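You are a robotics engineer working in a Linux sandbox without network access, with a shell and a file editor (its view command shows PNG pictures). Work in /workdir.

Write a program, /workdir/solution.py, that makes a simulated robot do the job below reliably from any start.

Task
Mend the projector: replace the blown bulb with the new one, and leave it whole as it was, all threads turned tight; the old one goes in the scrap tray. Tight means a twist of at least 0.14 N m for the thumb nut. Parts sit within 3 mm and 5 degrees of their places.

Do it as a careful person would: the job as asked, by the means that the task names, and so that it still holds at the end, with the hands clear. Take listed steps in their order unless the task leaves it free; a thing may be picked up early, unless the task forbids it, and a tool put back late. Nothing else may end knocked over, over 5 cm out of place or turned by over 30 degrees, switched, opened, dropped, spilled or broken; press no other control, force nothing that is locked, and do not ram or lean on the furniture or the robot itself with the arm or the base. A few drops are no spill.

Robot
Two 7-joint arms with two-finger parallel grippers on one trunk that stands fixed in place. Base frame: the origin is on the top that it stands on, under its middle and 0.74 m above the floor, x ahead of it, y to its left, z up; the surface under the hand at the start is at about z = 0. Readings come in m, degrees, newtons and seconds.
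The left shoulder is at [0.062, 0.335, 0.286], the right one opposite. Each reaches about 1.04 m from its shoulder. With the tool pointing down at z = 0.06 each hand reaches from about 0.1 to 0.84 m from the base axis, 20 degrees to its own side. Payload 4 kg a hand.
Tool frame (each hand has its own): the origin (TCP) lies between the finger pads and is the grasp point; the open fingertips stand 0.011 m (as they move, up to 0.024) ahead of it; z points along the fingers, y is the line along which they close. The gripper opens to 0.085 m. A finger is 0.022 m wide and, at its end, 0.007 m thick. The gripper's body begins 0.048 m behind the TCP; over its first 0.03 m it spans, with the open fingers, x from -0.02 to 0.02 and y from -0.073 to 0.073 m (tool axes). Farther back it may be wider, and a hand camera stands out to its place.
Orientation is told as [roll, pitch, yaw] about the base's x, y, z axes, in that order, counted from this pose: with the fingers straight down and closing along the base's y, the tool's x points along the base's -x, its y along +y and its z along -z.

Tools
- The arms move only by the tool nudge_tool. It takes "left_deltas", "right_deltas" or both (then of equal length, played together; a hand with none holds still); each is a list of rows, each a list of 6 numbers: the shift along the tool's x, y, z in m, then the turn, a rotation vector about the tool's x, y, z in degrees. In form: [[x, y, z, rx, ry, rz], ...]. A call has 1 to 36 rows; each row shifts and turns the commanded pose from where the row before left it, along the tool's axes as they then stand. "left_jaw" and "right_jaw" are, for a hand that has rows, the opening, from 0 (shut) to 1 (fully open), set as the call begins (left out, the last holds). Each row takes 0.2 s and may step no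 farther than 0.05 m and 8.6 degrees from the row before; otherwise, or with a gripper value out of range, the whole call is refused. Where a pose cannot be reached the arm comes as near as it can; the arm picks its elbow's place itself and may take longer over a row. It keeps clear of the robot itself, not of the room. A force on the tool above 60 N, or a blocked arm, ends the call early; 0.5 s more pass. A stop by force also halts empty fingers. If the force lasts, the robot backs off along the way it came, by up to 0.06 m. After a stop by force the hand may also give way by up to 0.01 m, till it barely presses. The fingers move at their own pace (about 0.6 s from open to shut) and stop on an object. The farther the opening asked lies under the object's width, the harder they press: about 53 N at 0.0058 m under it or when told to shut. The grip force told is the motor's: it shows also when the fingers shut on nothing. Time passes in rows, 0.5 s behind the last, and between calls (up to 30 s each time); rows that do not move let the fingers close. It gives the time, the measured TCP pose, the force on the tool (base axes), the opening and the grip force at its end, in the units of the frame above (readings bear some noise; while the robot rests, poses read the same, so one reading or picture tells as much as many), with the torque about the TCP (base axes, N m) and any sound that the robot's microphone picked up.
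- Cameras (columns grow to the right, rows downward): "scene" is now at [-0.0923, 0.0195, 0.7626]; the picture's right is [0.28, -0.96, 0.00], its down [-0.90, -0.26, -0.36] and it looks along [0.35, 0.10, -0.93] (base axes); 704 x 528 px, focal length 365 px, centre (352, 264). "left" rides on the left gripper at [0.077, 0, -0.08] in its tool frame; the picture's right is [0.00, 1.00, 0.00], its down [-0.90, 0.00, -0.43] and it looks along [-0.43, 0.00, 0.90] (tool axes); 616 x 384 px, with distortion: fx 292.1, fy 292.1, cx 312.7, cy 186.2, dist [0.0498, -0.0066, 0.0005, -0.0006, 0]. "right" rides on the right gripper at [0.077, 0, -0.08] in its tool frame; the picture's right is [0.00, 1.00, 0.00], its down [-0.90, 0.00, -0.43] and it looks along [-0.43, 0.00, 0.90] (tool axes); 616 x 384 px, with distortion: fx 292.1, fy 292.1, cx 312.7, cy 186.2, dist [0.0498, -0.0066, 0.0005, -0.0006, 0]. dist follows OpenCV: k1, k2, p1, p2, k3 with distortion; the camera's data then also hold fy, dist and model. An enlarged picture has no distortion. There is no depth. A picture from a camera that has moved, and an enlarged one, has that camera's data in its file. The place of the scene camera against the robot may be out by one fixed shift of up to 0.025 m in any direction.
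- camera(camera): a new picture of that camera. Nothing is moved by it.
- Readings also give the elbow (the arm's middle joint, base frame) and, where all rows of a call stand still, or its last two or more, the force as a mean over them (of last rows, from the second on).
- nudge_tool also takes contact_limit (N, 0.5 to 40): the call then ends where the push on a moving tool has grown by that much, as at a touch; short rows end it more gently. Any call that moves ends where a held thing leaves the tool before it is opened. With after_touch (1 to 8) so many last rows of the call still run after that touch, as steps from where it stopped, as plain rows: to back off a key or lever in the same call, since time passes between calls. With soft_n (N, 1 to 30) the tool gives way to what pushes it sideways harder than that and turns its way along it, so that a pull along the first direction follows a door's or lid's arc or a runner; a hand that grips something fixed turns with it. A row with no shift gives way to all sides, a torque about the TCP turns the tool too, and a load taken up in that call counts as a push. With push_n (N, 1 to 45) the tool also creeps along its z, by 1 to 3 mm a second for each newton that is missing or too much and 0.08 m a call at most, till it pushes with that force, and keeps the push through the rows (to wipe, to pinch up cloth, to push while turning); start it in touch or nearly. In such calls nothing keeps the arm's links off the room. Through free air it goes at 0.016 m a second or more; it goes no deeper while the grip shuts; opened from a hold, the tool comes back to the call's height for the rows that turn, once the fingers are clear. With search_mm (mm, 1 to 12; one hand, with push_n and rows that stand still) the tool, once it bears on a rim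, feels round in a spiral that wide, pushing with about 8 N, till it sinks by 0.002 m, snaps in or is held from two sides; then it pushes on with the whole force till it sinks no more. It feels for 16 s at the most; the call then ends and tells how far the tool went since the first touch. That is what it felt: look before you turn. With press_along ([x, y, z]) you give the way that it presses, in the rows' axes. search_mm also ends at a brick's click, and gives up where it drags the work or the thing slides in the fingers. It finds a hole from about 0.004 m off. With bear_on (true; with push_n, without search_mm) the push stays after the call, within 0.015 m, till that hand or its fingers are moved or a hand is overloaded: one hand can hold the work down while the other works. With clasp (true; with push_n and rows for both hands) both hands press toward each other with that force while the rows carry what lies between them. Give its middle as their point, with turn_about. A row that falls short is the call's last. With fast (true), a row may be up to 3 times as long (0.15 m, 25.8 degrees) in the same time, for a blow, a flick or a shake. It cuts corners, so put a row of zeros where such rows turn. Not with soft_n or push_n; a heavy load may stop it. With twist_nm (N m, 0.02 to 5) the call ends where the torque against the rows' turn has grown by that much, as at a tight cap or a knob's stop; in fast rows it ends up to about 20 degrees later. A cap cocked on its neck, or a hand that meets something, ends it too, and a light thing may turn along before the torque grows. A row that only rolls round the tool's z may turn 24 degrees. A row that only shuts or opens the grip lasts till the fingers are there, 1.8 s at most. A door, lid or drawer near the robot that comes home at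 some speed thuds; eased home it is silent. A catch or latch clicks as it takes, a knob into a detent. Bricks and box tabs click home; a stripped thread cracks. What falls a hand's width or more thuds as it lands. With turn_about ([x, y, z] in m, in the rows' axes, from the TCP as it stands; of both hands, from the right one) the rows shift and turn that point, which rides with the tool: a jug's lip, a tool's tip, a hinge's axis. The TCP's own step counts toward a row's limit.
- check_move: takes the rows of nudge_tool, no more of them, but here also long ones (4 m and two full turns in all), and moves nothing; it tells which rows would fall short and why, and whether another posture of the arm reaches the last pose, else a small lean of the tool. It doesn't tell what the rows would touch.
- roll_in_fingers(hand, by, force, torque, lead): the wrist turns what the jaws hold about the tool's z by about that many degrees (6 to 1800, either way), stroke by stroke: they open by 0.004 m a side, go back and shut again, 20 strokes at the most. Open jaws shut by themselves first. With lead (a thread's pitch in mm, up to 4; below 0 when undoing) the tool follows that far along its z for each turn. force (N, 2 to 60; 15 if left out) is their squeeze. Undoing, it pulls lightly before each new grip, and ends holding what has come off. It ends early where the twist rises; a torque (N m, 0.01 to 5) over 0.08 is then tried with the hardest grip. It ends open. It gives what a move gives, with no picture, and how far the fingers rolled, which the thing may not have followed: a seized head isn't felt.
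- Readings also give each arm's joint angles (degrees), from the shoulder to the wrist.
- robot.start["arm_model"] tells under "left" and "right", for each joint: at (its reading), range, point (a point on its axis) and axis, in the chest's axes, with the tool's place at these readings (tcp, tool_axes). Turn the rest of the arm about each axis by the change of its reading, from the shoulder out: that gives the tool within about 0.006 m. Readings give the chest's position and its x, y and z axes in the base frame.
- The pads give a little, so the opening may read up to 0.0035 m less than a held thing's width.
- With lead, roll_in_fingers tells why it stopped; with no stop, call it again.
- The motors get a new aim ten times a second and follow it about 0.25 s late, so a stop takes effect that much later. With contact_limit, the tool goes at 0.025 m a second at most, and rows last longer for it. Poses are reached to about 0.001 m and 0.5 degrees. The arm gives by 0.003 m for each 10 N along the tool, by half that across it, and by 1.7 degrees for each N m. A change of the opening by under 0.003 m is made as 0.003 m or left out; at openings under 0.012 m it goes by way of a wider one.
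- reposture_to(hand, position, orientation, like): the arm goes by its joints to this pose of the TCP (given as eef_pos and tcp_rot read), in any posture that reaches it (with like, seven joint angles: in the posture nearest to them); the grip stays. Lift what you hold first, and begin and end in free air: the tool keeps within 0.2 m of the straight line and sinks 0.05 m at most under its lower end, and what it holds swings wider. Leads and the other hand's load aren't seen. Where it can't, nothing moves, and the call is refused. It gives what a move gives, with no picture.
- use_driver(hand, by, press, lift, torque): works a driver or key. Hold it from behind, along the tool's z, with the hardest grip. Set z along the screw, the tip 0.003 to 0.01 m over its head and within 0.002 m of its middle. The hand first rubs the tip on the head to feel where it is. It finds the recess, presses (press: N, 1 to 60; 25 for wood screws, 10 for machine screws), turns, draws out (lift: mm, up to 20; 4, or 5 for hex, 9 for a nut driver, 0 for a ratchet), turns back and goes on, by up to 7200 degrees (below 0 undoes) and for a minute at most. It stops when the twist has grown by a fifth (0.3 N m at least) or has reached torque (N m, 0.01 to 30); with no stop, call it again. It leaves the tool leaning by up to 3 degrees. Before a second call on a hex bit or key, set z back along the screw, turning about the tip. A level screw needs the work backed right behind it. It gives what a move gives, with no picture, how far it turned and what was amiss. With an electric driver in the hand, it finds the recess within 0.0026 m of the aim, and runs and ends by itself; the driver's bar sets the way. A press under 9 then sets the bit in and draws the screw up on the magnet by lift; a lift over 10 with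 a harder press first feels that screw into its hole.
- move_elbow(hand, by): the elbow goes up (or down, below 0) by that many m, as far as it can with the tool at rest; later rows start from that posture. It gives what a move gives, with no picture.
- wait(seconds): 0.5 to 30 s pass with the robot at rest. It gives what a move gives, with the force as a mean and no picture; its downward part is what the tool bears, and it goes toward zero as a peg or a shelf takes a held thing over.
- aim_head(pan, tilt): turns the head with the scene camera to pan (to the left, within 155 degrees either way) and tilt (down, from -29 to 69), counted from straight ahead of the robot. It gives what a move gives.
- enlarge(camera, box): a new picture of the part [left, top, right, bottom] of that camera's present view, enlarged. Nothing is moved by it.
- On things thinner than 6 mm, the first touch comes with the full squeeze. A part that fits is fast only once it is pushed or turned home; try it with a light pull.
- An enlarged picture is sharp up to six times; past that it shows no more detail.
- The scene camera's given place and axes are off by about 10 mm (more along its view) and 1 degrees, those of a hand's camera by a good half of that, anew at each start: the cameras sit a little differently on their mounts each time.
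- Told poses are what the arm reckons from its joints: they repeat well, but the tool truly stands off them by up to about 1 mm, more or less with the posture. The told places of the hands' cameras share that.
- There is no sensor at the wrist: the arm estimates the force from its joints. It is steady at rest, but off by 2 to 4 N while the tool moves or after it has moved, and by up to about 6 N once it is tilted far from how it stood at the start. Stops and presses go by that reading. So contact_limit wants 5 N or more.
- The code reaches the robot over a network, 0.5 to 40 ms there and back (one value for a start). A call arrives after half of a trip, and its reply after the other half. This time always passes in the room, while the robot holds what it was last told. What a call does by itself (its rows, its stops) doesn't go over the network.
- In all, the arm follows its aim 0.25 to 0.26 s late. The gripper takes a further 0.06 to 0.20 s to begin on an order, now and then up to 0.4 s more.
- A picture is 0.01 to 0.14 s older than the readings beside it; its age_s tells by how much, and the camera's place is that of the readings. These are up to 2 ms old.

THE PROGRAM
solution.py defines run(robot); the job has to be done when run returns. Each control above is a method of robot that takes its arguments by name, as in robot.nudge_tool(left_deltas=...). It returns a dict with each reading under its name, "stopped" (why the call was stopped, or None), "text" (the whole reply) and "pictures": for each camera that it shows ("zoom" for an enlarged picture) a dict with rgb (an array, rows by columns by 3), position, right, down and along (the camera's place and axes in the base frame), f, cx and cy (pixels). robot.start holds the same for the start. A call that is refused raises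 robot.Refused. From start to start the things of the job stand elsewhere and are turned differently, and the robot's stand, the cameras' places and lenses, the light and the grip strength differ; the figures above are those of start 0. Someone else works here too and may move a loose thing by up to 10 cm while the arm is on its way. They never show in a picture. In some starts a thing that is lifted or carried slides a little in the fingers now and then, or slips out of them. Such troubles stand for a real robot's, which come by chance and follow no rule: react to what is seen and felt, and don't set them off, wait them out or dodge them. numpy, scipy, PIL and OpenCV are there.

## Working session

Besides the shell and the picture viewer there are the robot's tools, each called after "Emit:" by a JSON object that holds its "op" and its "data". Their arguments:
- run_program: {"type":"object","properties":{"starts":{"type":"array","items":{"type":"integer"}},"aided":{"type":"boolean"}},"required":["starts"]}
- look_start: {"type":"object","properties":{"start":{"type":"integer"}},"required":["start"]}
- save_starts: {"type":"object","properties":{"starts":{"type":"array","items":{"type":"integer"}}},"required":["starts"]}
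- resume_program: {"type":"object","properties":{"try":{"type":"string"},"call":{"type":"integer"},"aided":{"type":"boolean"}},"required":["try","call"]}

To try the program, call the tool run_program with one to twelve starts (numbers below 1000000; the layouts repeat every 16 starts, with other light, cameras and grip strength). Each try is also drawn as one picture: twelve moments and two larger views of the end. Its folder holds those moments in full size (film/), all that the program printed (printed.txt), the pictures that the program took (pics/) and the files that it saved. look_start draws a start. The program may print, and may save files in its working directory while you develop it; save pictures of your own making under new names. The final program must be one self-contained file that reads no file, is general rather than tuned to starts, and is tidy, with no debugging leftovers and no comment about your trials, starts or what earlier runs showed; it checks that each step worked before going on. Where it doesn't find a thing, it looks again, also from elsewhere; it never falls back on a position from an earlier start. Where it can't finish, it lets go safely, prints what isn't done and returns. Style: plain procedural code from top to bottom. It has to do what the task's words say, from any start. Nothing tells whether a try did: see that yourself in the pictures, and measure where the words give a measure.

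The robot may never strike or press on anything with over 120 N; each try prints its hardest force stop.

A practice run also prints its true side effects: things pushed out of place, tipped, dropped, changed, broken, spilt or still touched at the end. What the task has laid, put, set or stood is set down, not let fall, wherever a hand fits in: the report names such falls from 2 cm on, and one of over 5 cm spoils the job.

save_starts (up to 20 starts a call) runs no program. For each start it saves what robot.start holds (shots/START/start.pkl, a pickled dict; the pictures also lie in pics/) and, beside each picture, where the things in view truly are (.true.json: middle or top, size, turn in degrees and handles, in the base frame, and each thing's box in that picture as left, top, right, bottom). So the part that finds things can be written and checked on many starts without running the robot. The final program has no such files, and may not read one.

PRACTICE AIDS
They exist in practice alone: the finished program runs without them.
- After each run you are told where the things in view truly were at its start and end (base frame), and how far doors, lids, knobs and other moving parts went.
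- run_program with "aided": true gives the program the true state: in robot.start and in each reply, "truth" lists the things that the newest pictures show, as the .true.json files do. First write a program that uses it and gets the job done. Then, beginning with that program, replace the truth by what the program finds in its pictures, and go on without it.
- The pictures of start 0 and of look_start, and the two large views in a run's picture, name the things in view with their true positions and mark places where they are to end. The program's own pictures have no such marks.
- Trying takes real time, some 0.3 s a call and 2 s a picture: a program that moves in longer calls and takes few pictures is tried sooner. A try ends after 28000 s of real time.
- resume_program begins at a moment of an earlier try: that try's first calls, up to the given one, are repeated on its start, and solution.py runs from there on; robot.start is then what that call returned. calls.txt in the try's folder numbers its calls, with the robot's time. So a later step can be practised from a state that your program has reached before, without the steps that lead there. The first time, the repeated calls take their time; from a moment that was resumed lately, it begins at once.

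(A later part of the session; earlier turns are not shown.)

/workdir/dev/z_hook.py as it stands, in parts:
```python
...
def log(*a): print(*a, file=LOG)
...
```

View /workdir/runs/016_start6/film.png

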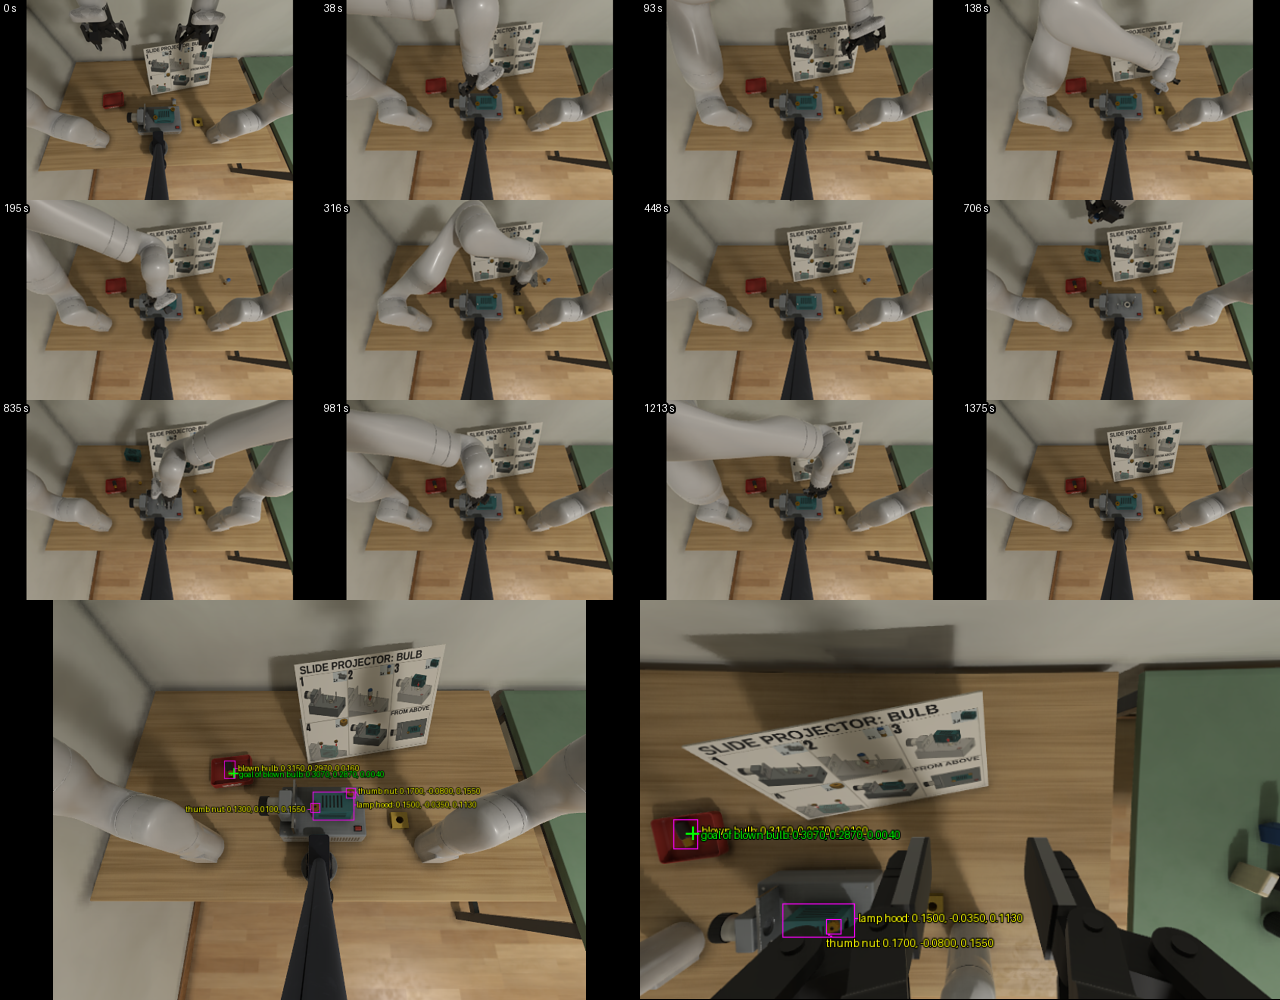

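```bash
cd /workdir; ls runs/016_start2/pics | grep png | tail -5; grep -n -B3 "TROUBLE the old" runs/016_start6/log.txt | cut -c1-150; python - <<'E'
import cv2,glob,numpy as np,re
def P(r,n): return cv2.imread(glob.glob(f'runs/{r}/pics/{n:03d}_*.png')[0])
L=open('runs/016_start6/log.txt').read(); n=int(re.findall(r'pic (\d+)',L[:L.index('TROUBLE the old')])[-1])
ims=[P('016_start2',k) for k in (27,31,32,33,34)]+[P('016_start6',n)]
ims=[cv2.resize(i,(616,384)) for i in ims]
cv2.imwrite('pics/a.png',np.vstack([np.hstack(ims[i:i+3]) for i in (0,3)]))
E
```

```text
078_right.png
090_right.png
098_right.png
101_right.png
108_left.png
553- 552.0 scrap>let_go l [325.8, 292.4, 107.8] [0.2, -45.0, -159.2] F[3, 2, -2] M0.01 w38.4 g0 q[-5, 44, 1, 101, -12, 78, -8]  
554-                err [-0.6, -0.4, 0.1, 0.1, 0.1, 0.1]
555-   pic 40 camera left scrap>look
556:!!! TROUBLE the old bulb isn't where it wasTraceback (most recent call last):
  File "<stdin>", line 4, in <module>
  File "<stdin>", line 2, in P
IndexError: list index out of range
```

View /workdir/pics/a.png

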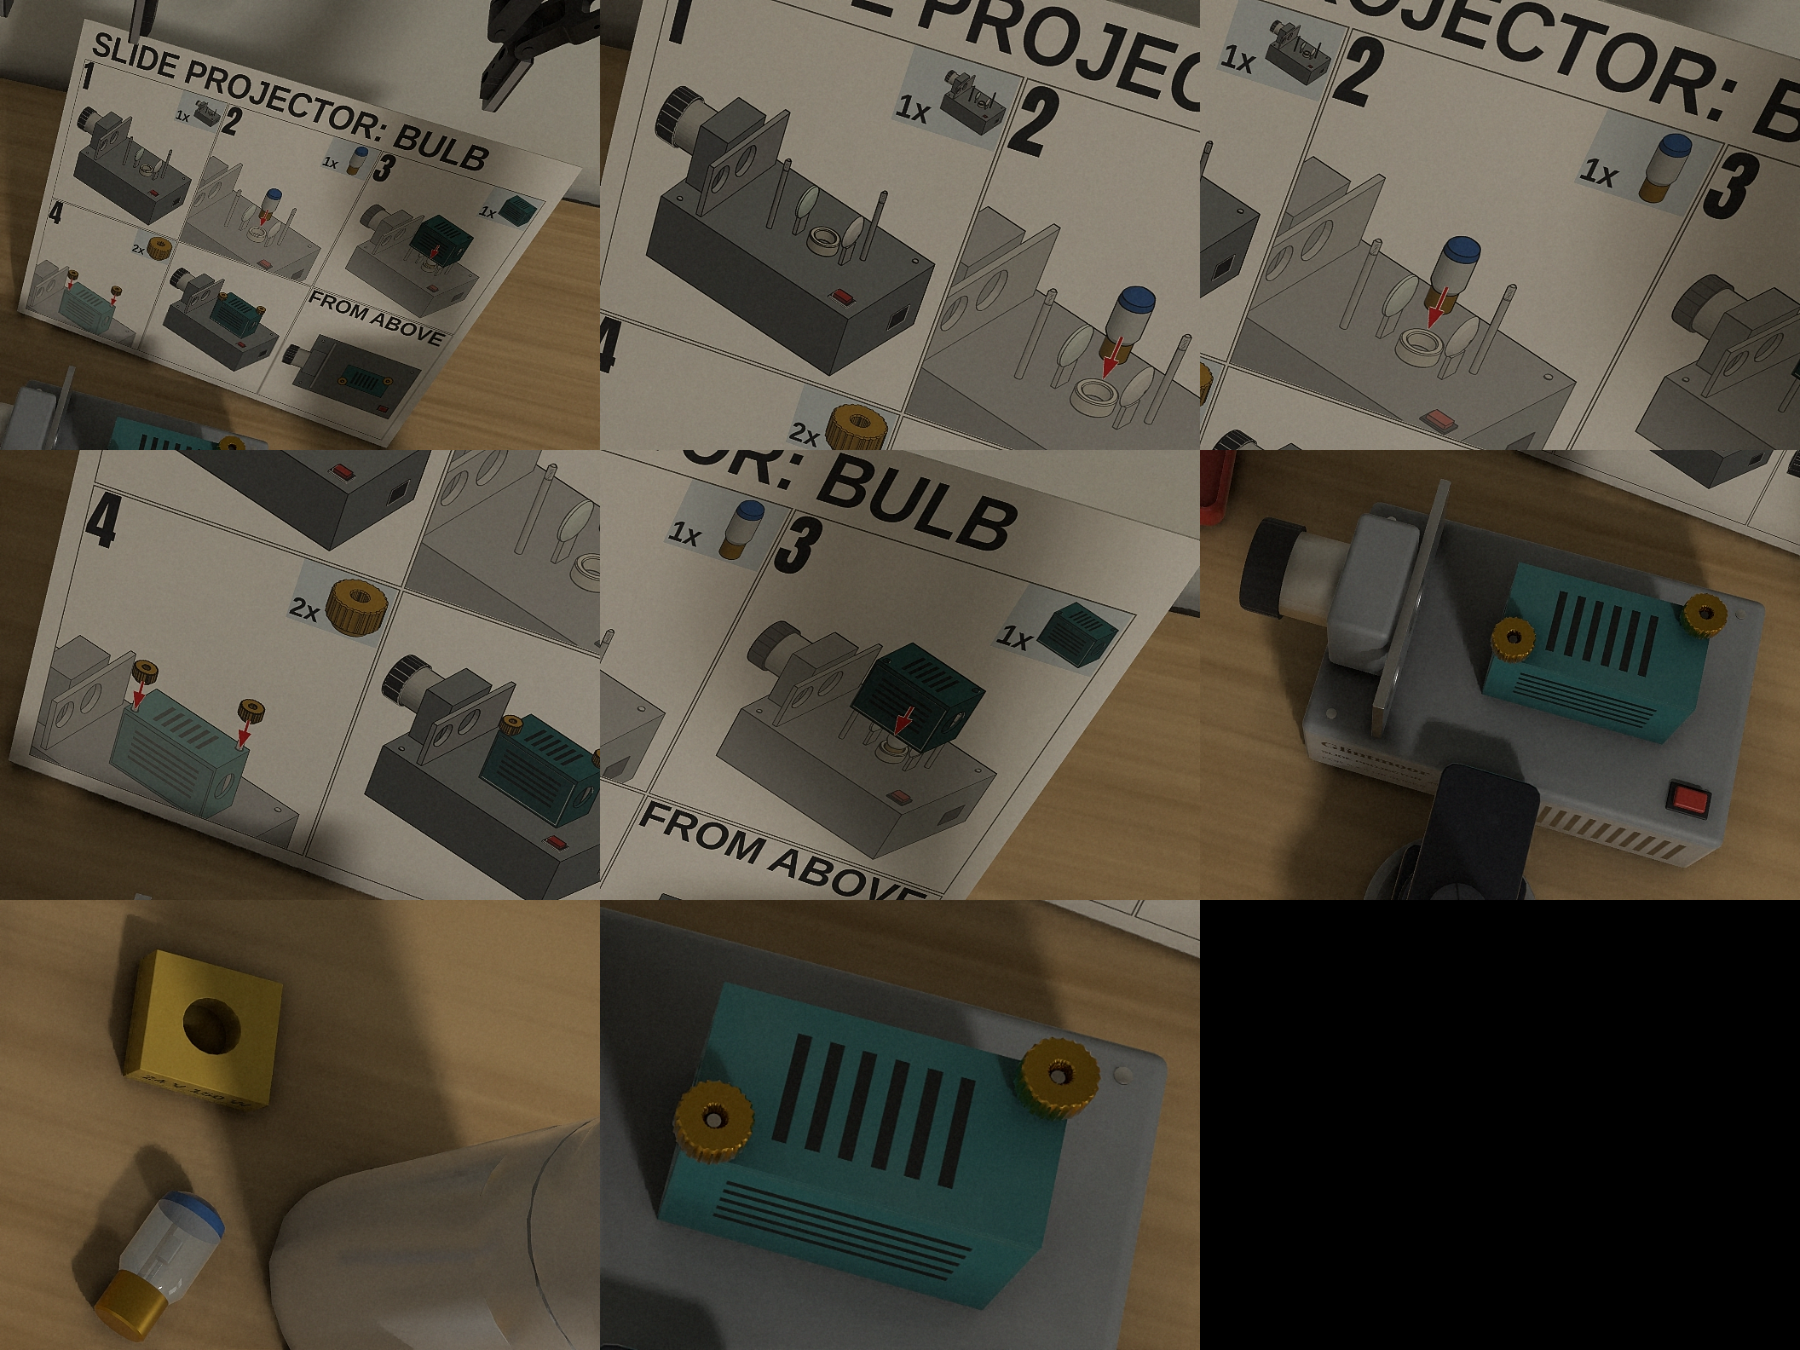

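```bash
cd /workdir; cat > pm.py <<'E'
"""montage: pm.py run:pic,pic run:pic ..."""
import cv2,glob,sys,numpy as np
ims=[]
for a in sys.argv[1:]:
    r,ns=a.split(':'); F=sorted((p for p in glob.glob(f'runs/{r}/pics/*.png') if '/000_' not in p),key=lambda p:int(p.split('/')[-1].split('_')[0]))
    for n in ns.split(','):
        i=cv2.resize(cv2.imread(F[int(n)-1]),(616,384)); cv2.putText(i,f'{r} {n}',(5,18),0,.6,(0,255,0),1); ims.append(i)
c=min(3,len(ims))
while len(ims)%c: ims.append(np.zeros_like(ims[0]))
cv2.imwrite('pics/a.png',np.vstack([np.hstack(ims[i:i+c]) for i in range(0,len(ims),c)]))
E
python pm.py 016_start2:27,31,32,33,34 016_start6:40; sed -n '/STEP take_hood/,/STEP scrap/p' runs/016_start3/log.txt | grep -v '^ *err' | cut -c1-250
```

```text
=== STEP take_hood_off hood
 492.7 take_hood_off>pick_up>reach>travel l [233.5, 248.5, 141.9] [-26.3, 7.8, -122.6] F[-1, -4, -2] M-0.14 w34.3 g0 q[36, 21, 1, 125, 7, 61, -98]  
 499.2 take_hood_off>pick_up>reach>travel l [200.0, -10.0, 303.6] [-0.3, 8.6, 97.3] F[0, -2, 0] M0.00 w34.3 g0 q[60, 3, -6, 104, -2, 64, 18]  
 500.5 take_hood_off>pick_up>reach>travel l [148.5, -34.7, 207.4] [-0.2, -0.2, 89.6] F[-1, -2, 1] M0.15 w34.3 g0 q[74, 16, -2, 108, 1, 57, 13]  
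 501.4 take_hood_off>pick_up>reach>set_jaws l [148.4, -34.9, 208.3] [-0.2, -0.2, 89.6] F[-2, 0, 1] M0.16 w67.5 g0 q[74, 16, -2, 108, 1, 57, 13]  
   pic 35 camera left take_hood_off>pick_up>reach>look
      projector fit [ 0.3  0.1 -0.1] like 0.91
      sight hood moved [ 0.  0.  0.  0.  0. -0.] like 0.91
      TRUE sight hood true-mine mm [1.3 0.3 0. ] yaw -90.0 tilt 0 mine yaw 90 tilt 0
 502.2 take_hood_off>pick_up>reach>true_up l [149.2, -35.7, 207.6] [0.3, 0.3, 90.1] F[0, -2, -1] M0.00 w67.5 g0 q[74, 16, -2, 108, 0, 56, 14]  
 505.1 take_hood_off>pick_up>reach>feel_down l [149.4, -35.9, 147.7] [0.3, 0.3, 90.1] F[-1, -1, 0] M0.24 w67.5 g0 q[74, 21, -3, 113, 1, 45, 13]  
 505.8 take_hood_off>pick_up>reach>true_up l [147.9, -35.5, 147.8] [-0.2, -0.3, 89.6] F[0, -2, -1] M0.03 w67.5 g0 q[74, 21, -3, 113, 2, 46, 12]  
 507.4 take_hood_off>pick_up>grasp>set_jaws l [148.7, -35.6, 147.9] [-0.3, -0.2, 89.6] F[0, -2, 0] M0.13 w53.9 g25 q[74, 21, -3, 113, 2, 46, 12]  
 508.5 take_hood_off>pick_up>lift l [148.4, -35.5, 163.0] [-0.3, -0.2, 89.7] F[0, -2, -2] M0.09 w53.9 g26 q[74, 20, -3, 112, 2, 48, 12]  
 509.7 take_hood_off>pick_up>lift l [148.3, -35.5, 216.3] [-0.3, -0.1, 89.6] F[1, -1, -1] M-0.02 w47.5 g0 q[74, 15, -4, 107, 2, 58, 12] STOP stopped in row 4 (left hand): the held thing left the tool; the commanded pose is now the measured one 
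!!! TROUBLE the left hand stopped: stopped in row 4 (left hand): the held thing left the tool; the commanded pose is now the measured one
 511.2 recover l [148.4, -35.5, 216.2] [-0.3, -0.2, 89.6] F[1, -1, -1] M0.00 w47.5 g0 q[74, 15, -4, 107, 2, 58, 12]  
 512.1 recover l [148.5, -35.5, 237.0] [-0.3, -0.2, 89.6] F[-1, -1, -2] M0.00 w47.5 g0 q[73, 14, -4, 104, 1, 62, 13]  
=== STEP scrap old bulb
```

View /workdir/pics/a.png

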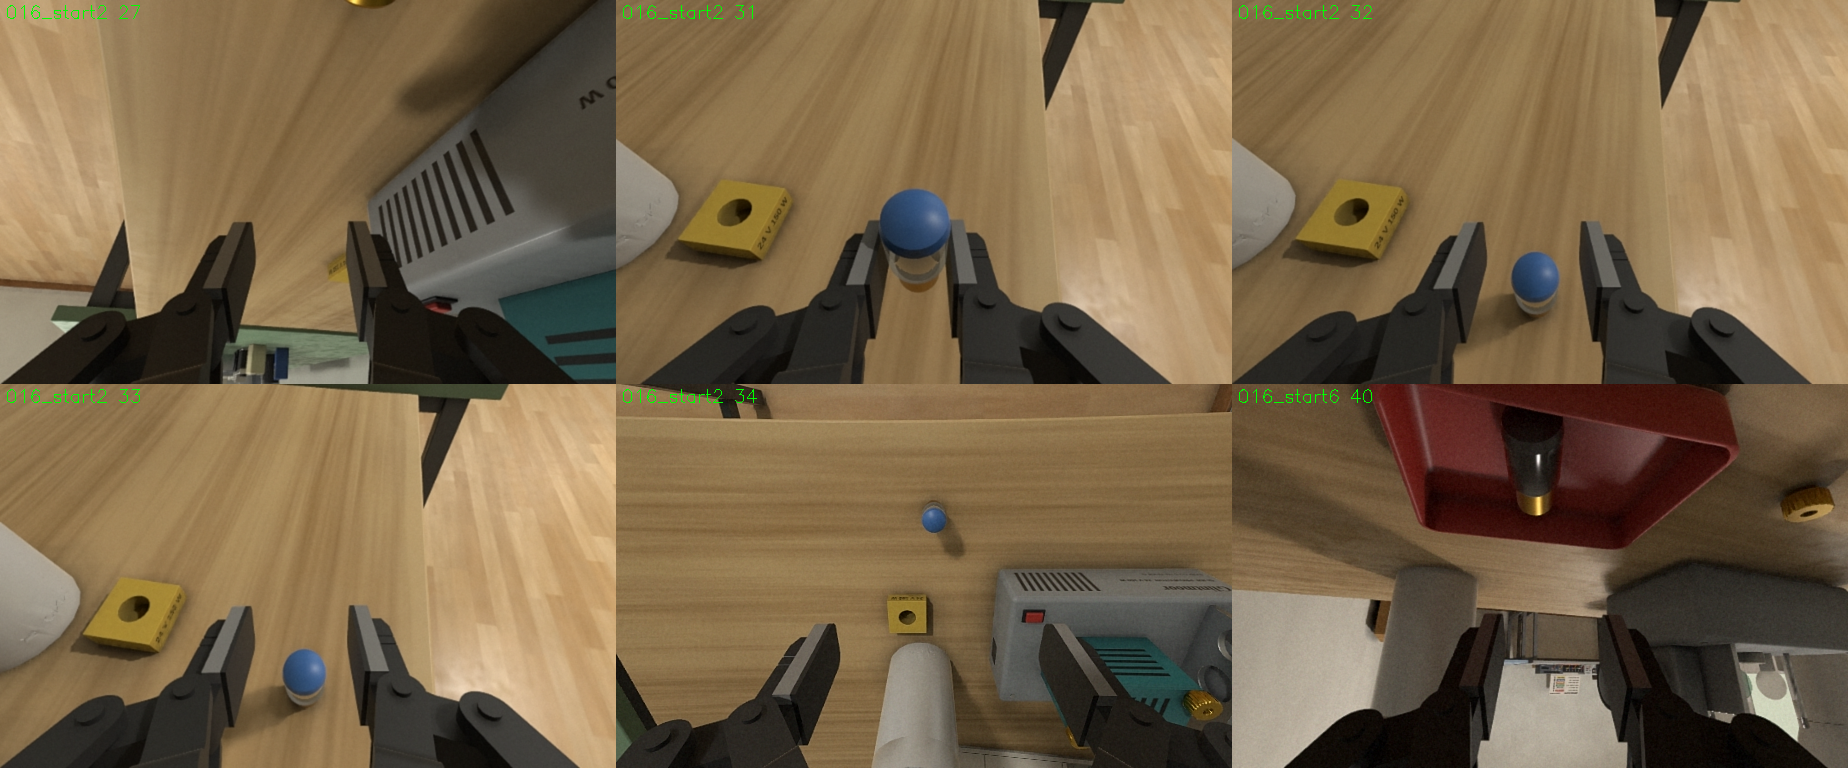

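```bash
cd /workdir; for r in 5 6; do awk '/=== STEP/{printf "%s %s@%s; ",$3,$4,t} /^ *[0-9]+\.[0-9] /{t=$1} /ARC/{printf "%s%s%s%s ",$2,$3,$4,$5}' runs/016_start$r/log.txt | sed 's/np.float64//g; s/\.[0-9]\{6,\}//g'; echo; done; sed -n '/STEP scrap/,/STEP tighten/p' runs/016_start6/log.txt | grep -v -E '^ *err|travel [lr] |   pic' | cut -c1-215 | sed 's/ q\[[^]]*\]//; s/stopped in row//'
```

```text
survey @; calibrate left@19.8; calibrate right@41.9; survey @71.6; stand_up new@84.1; take_nut_off front@177.2; ('right',(-34),(165)) take_nut_off rear@333.3; ('right',(-67),(52)) take_hood_off hood@492.0; scrap old@533.2; put_on new@573.0; put_on hood@613.0; put_on front@653.9; tighten front@685.7; ('right',(-34),(165)) put_on rear@1470.2; tighten rear@1501.5; ('left',(-174),(25)) retire @1717.5; 
survey @; calibrate left@19.6; calibrate right@40.9; survey @67.0; stand_up new@80.4; take_nut_off front@169.9; ('left',(-147),(52)) take_nut_off rear@317.2; ('left',(-194),(5)) take_hood_off hood@462.4; scrap old@508.3; put_on new@557.2; put_on hood@848.6; put_on front@894.6; tighten front@926.8; ('left',(-147),(52)) put_on rear@1104.7; tighten rear@1192.9; ('left',(-184),(15)) retire @1369.2; 
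=== STEP scrap old bulb
 521.6 scrap>reach>set_jaws l [150.4, -43.5, 190.9] [-0.1, 0.0, 90.2] F[3, 0, 1] M0.08 w38.4 g0  
      projector fit [-1.2 -0.2 -0.1] like 0.90
      sight old bulb moved [0. 0. 0. 0. 0. 0.] like 0.18
      TRUE sight old bulb true-mine mm [-0.6  0.5  0. ] yaw -90.0 tilt 0 mine yaw 90 tilt 0
 522.5 scrap>reach>true_up l [150.4, -43.5, 190.9] [-0.1, 0.0, 89.7] F[2, 1, -1] M-0.09 w38.4 g0  
 525.4 scrap>reach>feel_down l [150.6, -43.0, 130.4] [-0.1, 0.0, 89.7] F[2, 0, 1] M0.02 w38.4 g0  
 526.1 scrap>reach>true_up l [150.7, -44.0, 131.9] [0.4, 0.0, 90.2] F[1, 0, 1] M0.00 w38.4 g0  
 527.3 scrap>grasp>set_jaws l [150.3, -44.0, 131.9] [0.4, 0.0, 90.2] F[0, 0, 2] M-0.08 w24.8 g52  
 528.4 scrap l [150.3, -44.0, 131.9] [0.4, 0.1, 90.2] F[1, -2, -7] M-0.09 w24.8 g51  
 529.6 scrap l [150.3, -43.9, 132.0] [0.4, 0.1, 90.2] F[0, -4, -16] M-0.07 w24.8 g52  
 530.7 scrap l [151.0, -44.1, 144.1] [0.4, 0.1, 90.2] F[1, -1, 1] M-0.08 w24.8 g51  heard: pop
 531.8 scrap>lift l [151.2, -44.4, 158.9] [0.4, 0.1, 90.2] F[2, 2, -1] M-0.06 w24.8 g52  
 533.2 scrap>lift l [151.1, -44.0, 203.8] [0.4, 0.1, 90.2] F[2, 0, 0] M-0.04 w24.8 g52  
      TRUE load old bulb true-mine mm [ 0.1 -0.5  0.6] yaw 21.0 tilt 46 mine yaw -160 tilt 45
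      sight tray moved [-1.2 -1.9  0.   0.   0.   0.4] like 0.91
      TRUE sight tray true-mine mm [-2.7  0.1 -0. ] yaw -82.0 tilt 0 mine yaw 98 tilt 0
 543.6 scrap>lower>true_up l [327.1, 292.4, 109.7] [0.9, -45.0, -160.0] F[4, 2, -3] M0.13 w24.8 g52  
 546.0 scrap>lower>feel_down l [326.6, 292.3, 63.9] [0.9, -45.0, -160.0] F[5, 2, -2] M0.06 w24.8 g52  
 546.7 scrap>lower>true_up l [326.1, 292.4, 63.9] [0.1, -45.2, -159.0] F[4, 2, -2] M0.00 w24.8 g52  
 549.5 scrap>lower>feel_down l [326.4, 292.2, 47.4] [0.2, -45.1, -159.1] F[4, 1, -1] M-0.08 w24.8 g52 STOP  11 (left hand): the force on the tool changed by as much as wa
      LOWER old bulb -1.2
 550.5 scrap>let_go>set_jaws l [326.4, 292.2, 47.3] [0.2, -45.1, -159.1] F[4, 1, -1] M-0.07 w38.4 g0  
 552.0 scrap>let_go l [325.8, 292.4, 107.8] [0.2, -45.0, -159.2] F[3, 2, -2] M0.01 w38.4 g0  
!!! TROUBLE the old bulb isn't where it was
 553.9 recover l [325.7, 292.3, 107.3] [0.2, -45.1, -159.1] F[3, 2, -2] M0.00 w38.4 g0  
      seek old bulb left None
      seek old bulb left None
      seek old bulb scene [0.313 0.306 0.016]
      TRUE seek old bulb true-mine mm [ 1.6 -9.1 -0.5] yaw -70.0 tilt 90 mine yaw -159 tilt 90
=== STEP put_on new bulb
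 571.3 put_on>pick_up>reach>set_jaws r [330.6, -440.4, 112.6] [0.0, 0.0, 74.8] F[-1, 0, 1] M0.17 w38.4 g0  
      sight new bulb moved [-0.3  1.2  0.   0.   0.   0. ] like 0.71
      TRUE sight new bulb true-mine mm [0.5 0.7 0. ] yaw 109.0 tilt 0 mine yaw 120 tilt 0
 572.3 put_on>pick_up>reach>true_up r [329.6, -442.6, 113.4] [0.0, 0.0, 75.3] F[-1, 0, 2] M0.10 w38.4 g0  
 575.2 put_on>pick_up>reach>feel_down r [328.6, -441.7, 53.3] [0.1, 0.0, 75.3] F[0, 0, 0] M0.17 w38.4 g0  
 576.0 put_on>pick_up>reach>true_up r [329.7, -442.0, 52.5] [0.0, 0.0, 74.8] F[0, 0, 0] M0.23 w38.4 g0  
 577.1 put_on>pick_up>grasp>set_jaws r [329.8, -442.0, 52.6] [0.0, 0.0, 74.8] F[0, 0, -1] M0.25 w24.4 g33  
 578.2 put_on>pick_up>lift r [329.7, -442.0, 67.9] [0.0, 0.1, 74.8] F[-1, 3, -1] M-0.02 w24.4 g34  
 579.6 put_on>pick_up>lift r [330.2, -442.3, 113.6] [0.0, 0.1, 74.8] F[0, 0, -1] M-0.02 w24.4 g34  
      TRUE load new bulb true-mine mm [-0.8 -1.1 -0.1] yaw -56.0 tilt 1 mine yaw -90 tilt 0
      projector fit [ 0.  -0.  -0.1] like 0.96
 602.0 put_on>lower>true_up r [149.1, -41.9, 190.3] [0.3, 0.4, -89.9] F[-1, 1, 2] M0.15 w24.4 g33  
 604.4 put_on>lower>feel_down r [149.4, -42.1, 145.0] [0.3, 0.4, -89.9] F[0, 1, 0] M0.21 w24.4 g34  
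 605.1 put_on>lower>true_up r [148.6, -42.1, 146.3] [-0.2, -0.1, -90.0] F[1, 1, -1] M0.12 w24.4 g34  
 606.5 put_on>lower>feel_down r [148.5, -42.1, 143.3] [-0.2, -0.2, -89.9] F[1, 2, 1] M0.15 w24.4 g34 STOP  4 (right hand): the force on the tool changed by as much as was 
      LOWER new bulb 12.7
 609.8 put_on>feel_for_hole r [149.5, -41.4, 131.7] [0.6, 0.0, -89.9] F[2, 1, 1] M0.13 w24.4 g34 STOP  1 (right hand): it sank and bears again, or is held from two sides; 
!!! TROUBLE the right hand stopped:  1 (right hand): it sank and bears again, or is held from two sides; the commanded pose is now the measured one
 611.4 recover r [149.6, -41.2, 131.8] [0.7, 0.1, -89.9] F[2, 1, 0] M0.13 w24.4 g34  
 612.5 recover r [149.0, -41.6, 151.9] [0.7, 0.1, -89.9] F[-2, 2, -1] M0.06 w24.4 g34  
 613.5 recover r [149.2, -41.2, 172.0] [0.7, 0.1, -89.9] F[0, 1, -2] M0.04 w24.4 g33  
 614.4 recover r [149.3, -41.2, 192.1] [0.7, 0.1, -89.9] F[1, 0, 0] M0.07 w24.4 g33  
 615.5 recover r [149.6, -41.3, 212.4] [0.7, 0.1, -89.9] F[-1, 0, 0] M-0.01 w24.4 g34  
 616.5 recover r [149.3, -41.9, 231.9] [0.7, 0.1, -89.9] F[1, 0, -1] M-0.07 w24.4 g34  
 617.6 recover r [149.3, -41.6, 252.0] [0.7, 0.1, -89.9] F[0, 1, 1] M0.00 w24.4 g33  
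      TRUE load new bulb true-mine mm [-0.1  0.9  0.4] yaw 134.0 tilt 0 mine yaw 100 tilt 0
 637.4 recover>set_on_table>lower>true_up r [391.1, -499.9, 113.2] [0.0, -0.3, 100.2] F[1, 1, -1] M0.11 w24.4 g34  
 639.7 recover>set_on_table>lower>feel_down r [391.7, -500.0, 67.8] [0.1, -0.3, 100.2] F[0, 2, 0] M0.07 w24.4 g33  
 640.4 recover>set_on_table>lower>true_up r [389.7, -500.1, 67.9] [-0.4, 0.3, 99.7] F[0, 1, 0] M0.11 w24.4 g33  
 643.1 recover>set_on_table>lower>feel_down r [390.2, -500.8, 52.3] [-0.3, 0.3, 99.7] F[1, 0, 2] M0.17 w24.4 g34 STOP  10 (right hand): the force on the tool changed by 
      LOWER new bulb -0.3
 644.2 recover>set_on_table>let_go>set_jaws r [390.2, -500.8, 52.2] [-0.3, 0.3, 99.7] F[2, 0, 1] M0.18 w38.4 g0  
 645.5 recover>set_on_table>let_go r [390.3, -500.4, 112.9] [-0.4, 0.3, 99.7] F[-1, 1, 0] M0.04 w38.4 g0  
      sight new bulb moved [-0.7  0.5  0.   0.   0.   0. ] like 0.65
      TRUE sight new bulb true-mine mm [0.4 0.7 0. ] yaw 134.0 tilt 0 mine yaw 100 tilt 0
 648.2 put_on>pick_up>reach>set_jaws r [389.4, -500.9, 112.3] [0.1, -0.1, 90.1] F[2, 2, 0] M0.07 w38.4 g0  
      sight new bulb moved [ 0.5 -0.1  0.   0.   0.   0. ] like 0.68
      TRUE sight new bulb true-mine mm [0.4 0.3 0. ] yaw 134.0 tilt 0 mine yaw 100 tilt 0
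 649.1 put_on>pick_up>reach>true_up r [389.5, -500.6, 113.7] [0.1, -0.1, 90.0] F[2, 3, -1] M0.03 w38.4 g0  
 652.1 put_on>pick_up>reach>feel_down r [389.6, -499.9, 53.2] [0.1, -0.1, 90.0] F[1, 0, 0] M0.26 w38.4 g0  
 652.8 put_on>pick_up>reach>true_up r [389.9, -500.1, 53.6] [0.1, -0.1, 90.0] F[1, 0, 0] M0.26 w38.4 g0  
 654.0 put_on>pick_up>grasp>set_jaws r [390.0, -500.4, 54.0] [-0.2, 0.2, 90.0] F[1, 0, 3] M0.17 w24.8 g34  
 655.1 put_on>pick_up>lift r [390.4, -501.0, 68.4] [-0.3, 0.3, 90.1] F[1, 2, -2] M-0.02 w24.8 g34  
 656.2 put_on>pick_up>lift r [389.7, -500.5, 113.9] [-0.3, 0.3, 90.1] F[0, 1, 0] M0.06 w24.8 g34  
      TRUE load new bulb true-mine mm [-0.8 -1.3  0.5] yaw -47.0 tilt 0 mine yaw -90 tilt 0
      projector fit [ 0.3  0.3 -0. ] like 0.95
 678.2 put_on>lower>true_up r [148.9, -42.2, 191.8] [-0.2, 0.4, -90.0] F[2, 3, -1] M0.06 w24.8 g34  
 680.5 put_on>lower>feel_down r [149.2, -42.8, 147.5] [-0.2, 0.4, -90.0] F[-1, 1, -1] M0.19 w24.8 g34  
 681.3 put_on>lower>true_up r [149.1, -42.7, 147.3] [-0.2, -0.1, -89.5] F[-1, 2, -2] M0.17 w24.8 g34  
 682.6 put_on>lower>feel_down r [149.0, -42.5, 144.7] [-0.2, -0.2, -89.5] F[-2, 1, 0] M0.05 w24.8 g34 STOP  4 (right hand): the force on the tool changed by as much as was 
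      LOWER new bulb 12.7
 690.5 put_on>feel_for_hole r [151.2, -41.4, 133.2] [-1.0, -0.5, -88.7] F[1, 1, 1] M0.06 w24.8 g35 STOP  1 (right hand): it sank and bears again, or is held from two side
!!! TROUBLE the right hand stopped:  1 (right hand): it sank and bears again, or is held from two sides; the commanded pose is now the measured one
 692.0 recover r [151.4, -41.4, 133.2] [-1.0, -0.5, -88.7] F[0, 0, 1] M0.05 w24.8 g34  
 693.0 recover r [151.5, -41.6, 153.4] [-1.0, -0.5, -88.8] F[1, 1, 0] M0.06 w24.8 g34  
 693.9 recover r [151.3, -41.5, 173.7] [-1.0, -0.5, -88.8] F[-2, 2, -1] M0.04 w24.8 g34  
 694.8 recover r [151.2, -41.7, 193.4] [-1.0, -0.5, -88.8] F[0, 1, 0] M0.04 w24.8 g35  
 695.8 recover r [151.4, -41.4, 213.0] [-1.0, -0.5, -88.7] F[2, 2, 0] M0.02 w24.8 g34  
 696.7 recover r [151.1, -42.1, 233.3] [-1.0, -0.5, -88.7] F[1, 1, -1] M0.06 w24.8 g34  
 697.6 recover r [151.2, -41.5, 253.7] [-1.0, -0.5, -88.7] F[0, 0, -1] M-0.05 w24.8 g35  
      TRUE load new bulb true-mine mm [0.5 0.7 0.6] yaw 144.0 tilt 0 mine yaw 100 tilt 0
 715.6 recover>set_on_table>lower>true_up r [390.5, -500.8, 114.6] [-0.2, 0.1, 100.2] F[1, 2, -1] M0.03 w24.8 g34  
 717.9 recover>set_on_table>lower>feel_down r [391.1, -500.5, 69.2] [-0.2, 0.1, 100.2] F[1, 4, 0] M0.13 w24.8 g34  
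 718.7 recover>set_on_table>lower>true_up r [389.9, -499.7, 69.2] [-0.2, 0.1, 99.7] F[0, 4, 0] M0.11 w24.8 g34  
 721.4 recover>set_on_table>lower>feel_down r [390.0, -499.8, 54.0] [-0.2, 0.1, 99.7] F[1, 1, 0] M0.14 w24.8 g34 STOP  11 (right hand): the force on the tool changed by 
      LOWER new bulb -0.0
 722.4 recover>set_on_table>let_go>set_jaws r [390.1, -499.7, 53.9] [-0.1, 0.6, 99.7] F[1, 2, -1] M0.09 w38.4 g0  
 723.7 recover>set_on_table>let_go r [390.3, -500.3, 114.1] [-0.1, 0.6, 99.7] F[1, 1, -1] M0.01 w38.4 g0  
      sight new bulb moved [0.1 0.3 0.  0.  0.  0. ] like 0.65
      TRUE sight new bulb true-mine mm [0.4 1.  0. ] yaw 143.0 tilt 0 mine yaw 100 tilt 0
 726.2 put_on>pick_up>reach>set_jaws r [390.1, -500.0, 113.2] [-0.1, 0.2, 90.1] F[1, 1, 1] M0.04 w38.4 g0  
      sight new bulb moved [0.2 0.2 0.  0.  0.  0. ] like 0.66
      TRUE sight new bulb true-mine mm [0.6 0.8 0. ] yaw 143.0 tilt 0 mine yaw 100 tilt 0
 727.2 put_on>pick_up>reach>true_up r [389.1, -499.9, 112.4] [-0.1, -0.3, 90.1] F[1, 1, 0] M0.09 w38.4 g0  
 730.1 put_on>pick_up>reach>feel_down r [388.1, -499.4, 52.1] [0.0, -0.4, 90.1] F[0, 1, 0] M0.12 w38.4 g0  
 730.9 put_on>pick_up>reach>true_up r [390.3, -499.5, 53.7] [-0.1, 0.2, 89.6] F[1, 0, -1] M0.06 w38.4 g0  
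 732.0 put_on>pick_up>grasp>set_jaws r [390.3, -499.5, 53.7] [0.0, 0.2, 89.6] F[1, 0, -1] M0.06 w24.8 g34  
 733.4 put_on>pick_up>lift r [390.2, -499.9, 68.6] [-0.1, 0.2, 89.6] F[0, 1, 1] M-0.02 w24.8 g34  
 734.7 put_on>pick_up>lift r [389.8, -499.3, 113.6] [-0.1, 0.2, 89.6] F[1, 2, -1] M-0.07 w24.8 g34  
      TRUE load new bulb true-mine mm [-0.5 -0.6 -0.2] yaw -36.0 tilt 0 mine yaw -90 tilt 0
      projector fit [0.2 0.2 0. ] like 0.95
 759.2 put_on>lower>true_up r [148.7, -42.8, 191.7] [0.0, 0.3, -89.9] F[2, 2, 0] M-0.01 w24.8 g34  
 761.5 put_on>lower>feel_down r [148.6, -44.0, 146.3] [0.0, 0.3, -90.0] F[0, 0, 1] M0.13 w24.8 g34  
 762.4 put_on>lower>true_up r [147.9, -42.3, 146.3] [0.0, -0.1, -89.9] F[1, 2, 0] M0.05 w24.8 g34  
 763.7 put_on>lower>feel_down r [148.1, -41.9, 144.7] [0.0, -0.2, -89.9] F[1, 1, 0] M0.08 w24.8 g34 STOP  4 (right hand): the force on the tool changed by as much as was as
      LOWER new bulb 13.0
 767.3 put_on>feel_for_hole r [149.5, -42.4, 132.7] [0.3, 0.1, -89.8] F[0, 1, 1] M0.12 w24.8 g34 STOP  1 (right hand): it sank and bears again, or is held from two sides; t
!!! TROUBLE the right hand stopped:  1 (right hand): it sank and bears again, or is held from two sides; the commanded pose is now the measured one
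 768.9 recover r [149.7, -42.2, 132.8] [0.3, 0.1, -89.9] F[0, 1, 0] M0.12 w24.8 g34  
 769.8 recover r [149.5, -42.4, 153.4] [0.3, 0.1, -89.9] F[0, 1, 0] M0.02 w24.8 g34  
 770.7 recover r [149.4, -42.5, 173.1] [0.3, 0.1, -89.9] F[2, 1, 0] M0.08 w24.8 g34  
 771.7 recover r [149.4, -42.5, 193.1] [0.3, 0.1, -89.9] F[2, 0, 0] M0.03 w24.8 g34  
 772.6 recover r [149.4, -42.4, 213.6] [0.3, 0.2, -89.9] F[2, -1, 0] M0.12 w24.8 g34  
 773.5 recover r [149.1, -42.7, 233.0] [0.3, 0.1, -89.9] F[0, 0, -1] M0.04 w24.8 g34  
 774.5 recover r [148.9, -43.0, 253.3] [0.3, 0.2, -89.9] F[1, 0, 0] M0.00 w24.8 g34  
      TRUE load new bulb true-mine mm [ 1.3 -0.3  0.5] yaw 114.0 tilt 0 mine yaw 60 tilt 0
 792.0 recover>set_on_table>lower>true_up r [360.8, -470.0, 113.2] [-0.2, 0.1, 59.7] F[1, -1, 0] M0.07 w24.8 g34  
 794.3 recover>set_on_table>lower>feel_down r [361.4, -470.4, 67.9] [-0.2, 0.1, 59.7] F[0, 0, 1] M0.05 w24.8 g35  
 795.1 recover>set_on_table>lower>true_up r [361.6, -470.5, 68.7] [-0.2, 0.1, 60.3] F[-1, 0, 0] M0.02 w24.8 g34  
 797.8 recover>set_on_table>lower>feel_down r [361.3, -470.5, 53.5] [-0.2, 0.1, 60.2] F[0, 1, 1] M0.19 w24.8 g34 STOP  11 (right hand): the force on the tool changed by 
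      LOWER new bulb -0.2
 798.8 recover>set_on_table>let_go>set_jaws r [361.3, -470.5, 53.5] [-0.2, 0.1, 60.2] F[0, 1, 0] M0.20 w38.4 g0  
 800.3 recover>set_on_table>let_go r [361.2, -469.9, 113.7] [-0.3, 0.1, 60.3] F[1, 1, 0] M-0.03 w38.4 g0  
      sight new bulb moved [-0.4 -0.5  0.   0.   0.   0. ] like 0.74
      TRUE sight new bulb true-mine mm [0.8 0.5 0. ] yaw 114.0 tilt 0 mine yaw 60 tilt 0
 803.8 put_on>pick_up>reach>set_jaws r [360.5, -470.1, 113.3] [-0.1, 0.1, 90.0] F[1, 2, -1] M0.17 w38.4 g0  
      sight new bulb moved [-0.1 -0.5  0.   0.   0.   0. ] like 0.67
      TRUE sight new bulb true-mine mm [0.4 0.9 0. ] yaw 114.0 tilt 0 mine yaw 60 tilt 0
 804.7 put_on>pick_up>reach>true_up r [360.6, -471.2, 112.0] [-0.1, 0.1, 89.9] F[2, 2, -1] M0.18 w38.4 g0  
 807.6 put_on>pick_up>reach>feel_down r [359.9, -471.1, 52.7] [-0.1, 0.1, 90.0] F[1, 0, 1] M0.03 w38.4 g0  
 808.4 put_on>pick_up>reach>true_up r [360.9, -471.0, 52.8] [-0.1, 0.1, 90.0] F[0, 0, 0] M-0.01 w38.4 g0  
 809.8 put_on>pick_up>grasp>set_jaws r [361.2, -470.6, 52.7] [0.4, -0.4, 89.9] F[1, 2, 1] M0.04 w25.2 g32  
 811.0 put_on>pick_up>lift r [360.7, -470.7, 68.4] [0.3, -0.4, 89.9] F[1, 0, 0] M-0.01 w25.2 g32  
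 812.1 put_on>pick_up>lift r [360.9, -470.9, 112.9] [0.4, -0.4, 89.9] F[0, 2, -3] M-0.02 w25.2 g31  
      TRUE load new bulb true-mine mm [-0.2 -1.7 -0.1] yaw -65.0 tilt 0 mine yaw -89 tilt 0
      projector fit [ 0.2  0.4 -0. ] like 0.96
 832.8 put_on>lower>true_up r [148.8, -42.5, 190.6] [0.3, -0.4, -90.0] F[0, 4, -2] M-0.06 w24.8 g32  
 835.2 put_on>lower>feel_down r [148.4, -42.4, 145.3] [0.3, -0.4, -90.0] F[0, 0, 1] M0.05 w24.8 g31  
 835.9 put_on>lower>true_up r [148.9, -42.7, 145.6] [0.3, -0.4, -90.0] F[0, 1, 1] M0.04 w24.8 g31  
 838.5 put_on>lower>feel_down r [149.6, -42.0, 132.2] [0.8, -0.2, -90.1] F[0, 1, 1] M-0.10 w24.8 g31 STOP  10 (right hand): the force on the tool changed by as much as was 
      LOWER new bulb 1.5
 839.8 put_on>press_home>set_jaws r [149.6, -42.2, 132.4] [0.8, -0.2, -90.1] F[0, 3, 0] M-0.05 w24.8 g50  
 840.5 put_on>press_home r [149.7, -42.0, 132.1] [0.7, -0.2, -90.1] F[0, 2, 8] M-0.08 w24.8 g50  
 841.2 put_on>press_home r [149.4, -41.9, 132.0] [0.9, -0.3, -90.1] F[1, 0, 15] M-0.07 w24.8 g50  
 842.0 put_on>press_home r [149.6, -41.6, 131.9] [0.8, -0.3, -90.1] F[-1, -1, 23] M-0.04 w24.8 g51  
 842.7 put_on>press_home r [149.9, -41.2, 130.9] [0.7, -0.3, -90.1] F[1, 0, 27] M0.03 w24.8 g51  heard: snap
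 843.5 put_on>press_home r [149.9, -41.2, 130.9] [0.7, -0.3, -90.2] F[0, -1, 31] M0.00 w24.8 g50  
 844.2 put_on>press_home r [149.9, -41.3, 130.9] [0.7, -0.2, -90.2] F[2, 7, -4] M0.00 w24.8 g51  
 844.9 put_on>press_home>comes_off r [149.9, -41.3, 130.9] [0.7, -0.2, -90.2] F[3, 8, -12] M0.02 w24.8 g51  
 845.7 put_on>press_home>comes_off r [149.9, -41.3, 130.9] [0.7, -0.2, -90.2] F[2, 6, -4] M0.02 w24.8 g51  
 847.2 put_on>let_go>set_jaws r [149.9, -41.3, 130.9] [0.7, -0.2, -90.2] F[0, 1, 0] M0.04 w38.4 g0  
 848.6 put_on>let_go r [149.5, -42.7, 192.5] [0.7, -0.5, -90.1] F[0, 1, 0] M-0.05 w38.4 g0  
=== STEP put_on hood
 860.6 put_on>pick_up>reach>set_jaws l [540.5, 188.9, 130.0] [0.0, 0.1, -100.3] F[3, 1, 0] M0.05 w67.2 g0  
      sight hood moved [0.3 0.1 0.  0.  0.  0. ] like 0.82
      TRUE sight hood true-mine mm [-0.7  0.4  0. ] yaw 80.0 tilt 0 mine yaw -100 tilt 0
 861.5 put_on>pick_up>reach>true_up l [540.5, 188.8, 130.0] [0.0, 0.1, -99.8] F[2, 1, 0] M0.12 w67.2 g0  
 864.4 put_on>pick_up>reach>feel_down l [540.8, 188.6, 69.7] [-0.1, 0.1, -99.8] F[1, 1, 0] M0.11 w67.2 g0  
 865.2 put_on>pick_up>reach>true_up l [541.0, 188.9, 70.1] [0.1, -0.4, -100.1] F[0, 1, 0] M0.07 w67.2 g0  
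 866.3 put_on>pick_up>grasp>set_jaws l [540.9, 189.1, 70.0] [0.1, -0.3, -100.1] F[2, 0, 0] M-0.07 w54.0 g42  
 867.7 put_on>pick_up>lift l [540.2, 188.5, 85.2] [0.1, -0.3, -100.1] F[0, 0, 0] M-0.10 w54.0 g41  
 869.6 put_on>pick_up>lift l [540.1, 188.6, 175.3] [0.1, -0.3, -100.1] F[1, 0, -1] M-0.04 w54.0 g40  
      TRUE load hood true-mine mm [-0.1 -0.5  0.6] yaw -90.0 tilt 0 mine yaw 90 tilt 0
      projector fit [-1.  -0.1 -0. ] like 0.52
 885.1 put_on>lower>true_up l [150.8, -35.8, 253.4] [-0.1, -0.3, 90.0] F[1, 1, 0] M-0.01 w54.0 g41  
 889.2 put_on>lower>feel_down l [151.4, -35.4, 163.5] [0.1, -0.4, 90.2] F[0, 0, -1] M0.20 w54.0 g40  
 890.0 put_on>lower>true_up l [150.4, -36.0, 162.8] [-0.1, -0.4, 89.9] F[2, 2, -1] M-0.10 w54.0 g40  
 892.3 put_on>lower>feel_down l [150.0, -35.7, 150.6] [0.0, -0.4, 90.0] F[2, 1, 0] M0.03 w54.0 g41 STOP  9 (left hand): the force on the tool changed by as much as was ask
      LOWER hood 2.6
 893.3 put_on>let_go>set_jaws l [150.9, -37.1, 150.6] [0.0, -0.4, 90.0] F[2, -1, 0] M0.10 w67.2 g0  
 894.6 put_on>let_go l [150.3, -36.5, 210.9] [-0.1, -0.3, 90.1] F[2, 2, 0] M-0.09 w67.2 g0  
=== STEP put_on front nut
 899.6 put_on>pick_up>reach>set_jaws l [270.5, -231.0, 85.7] [0.2, -0.1, 75.0] F[3, 0, 2] M0.21 w35.2 g0  
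      sight front nut moved [ 0.2 -0.1  0.   0.   0.  -0. ] like 0.87
      TRUE sight front nut true-mine mm [-0.9  0.6  0.5] yaw 156.0 tilt 0 mine yaw 80 tilt 0
 901.4 put_on>pick_up>reach>true_up l [271.4, -230.0, 86.2] [-0.1, 0.1, 75.0] F[2, 0, 1] M-0.02 w35.2 g0  
 905.0 put_on>pick_up>reach>feel_down l [271.7, -230.2, 27.0] [-0.2, 0.1, 75.0] F[2, 1, 0] M-0.23 w35.2 g0  
 905.8 put_on>pick_up>reach>true_up l [270.8, -231.3, 25.6] [-0.1, 0.1, 75.0] F[2, 2, 0] M0.08 w35.2 g0  
 907.5 put_on>pick_up>grasp>set_jaws l [270.9, -231.3, 25.8] [-0.2, 0.1, 75.0] F[2, 2, 0] M0.07 w21.6 g31  
 908.7 put_on>pick_up>lift l [270.7, -230.9, 41.0] [-0.2, 0.1, 75.0] F[1, 0, 1] M-0.12 w21.6 g32  
 910.5 put_on>pick_up>lift l [270.7, -231.2, 84.9] [-0.2, 0.1, 75.0] F[2, 0, 0] M0.07 w21.6 g31  
      TRUE load front nut true-mine mm [-0.6  0.  -0.1] yaw -115.0 tilt 0 mine yaw 165 tilt 0
      projector fit [-0.1 -0.2 -0.2] like 0.91
 918.7 put_on>lower>true_up l [131.0, 9.0, 239.4] [-0.2, 0.2, 165.1] F[1, 0, 0] M-0.05 w21.6 g31  
 921.2 put_on>lower>feel_down l [131.0, 9.9, 194.9] [-0.2, 0.2, 165.1] F[2, 1, 1] M0.01 w21.6 g30  
 921.9 put_on>lower>true_up l [131.0, 8.8, 195.1] [-0.2, 0.2, 165.1] F[2, 0, 1] M-0.04 w21.6 g30  
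 924.5 put_on>lower>feel_down l [130.9, 9.7, 179.7] [-0.2, 0.2, 165.2] F[2, 1, 1] M-0.11 w21.6 g31 STOP  10 (left hand): the force on the tool changed by as much as was a
      LOWER front nut -0.1
 925.5 put_on>let_go>set_jaws l [130.9, 9.7, 179.7] [-0.2, 0.2, 165.1] F[2, 1, 1] M-0.14 w34.5 g0  
 926.8 put_on>let_go l [131.4, 8.9, 239.6] [-0.1, 0.2, 165.2] F[2, 0, 1] M-0.04 w34.5 g0  
=== STEP tighten front nut
```

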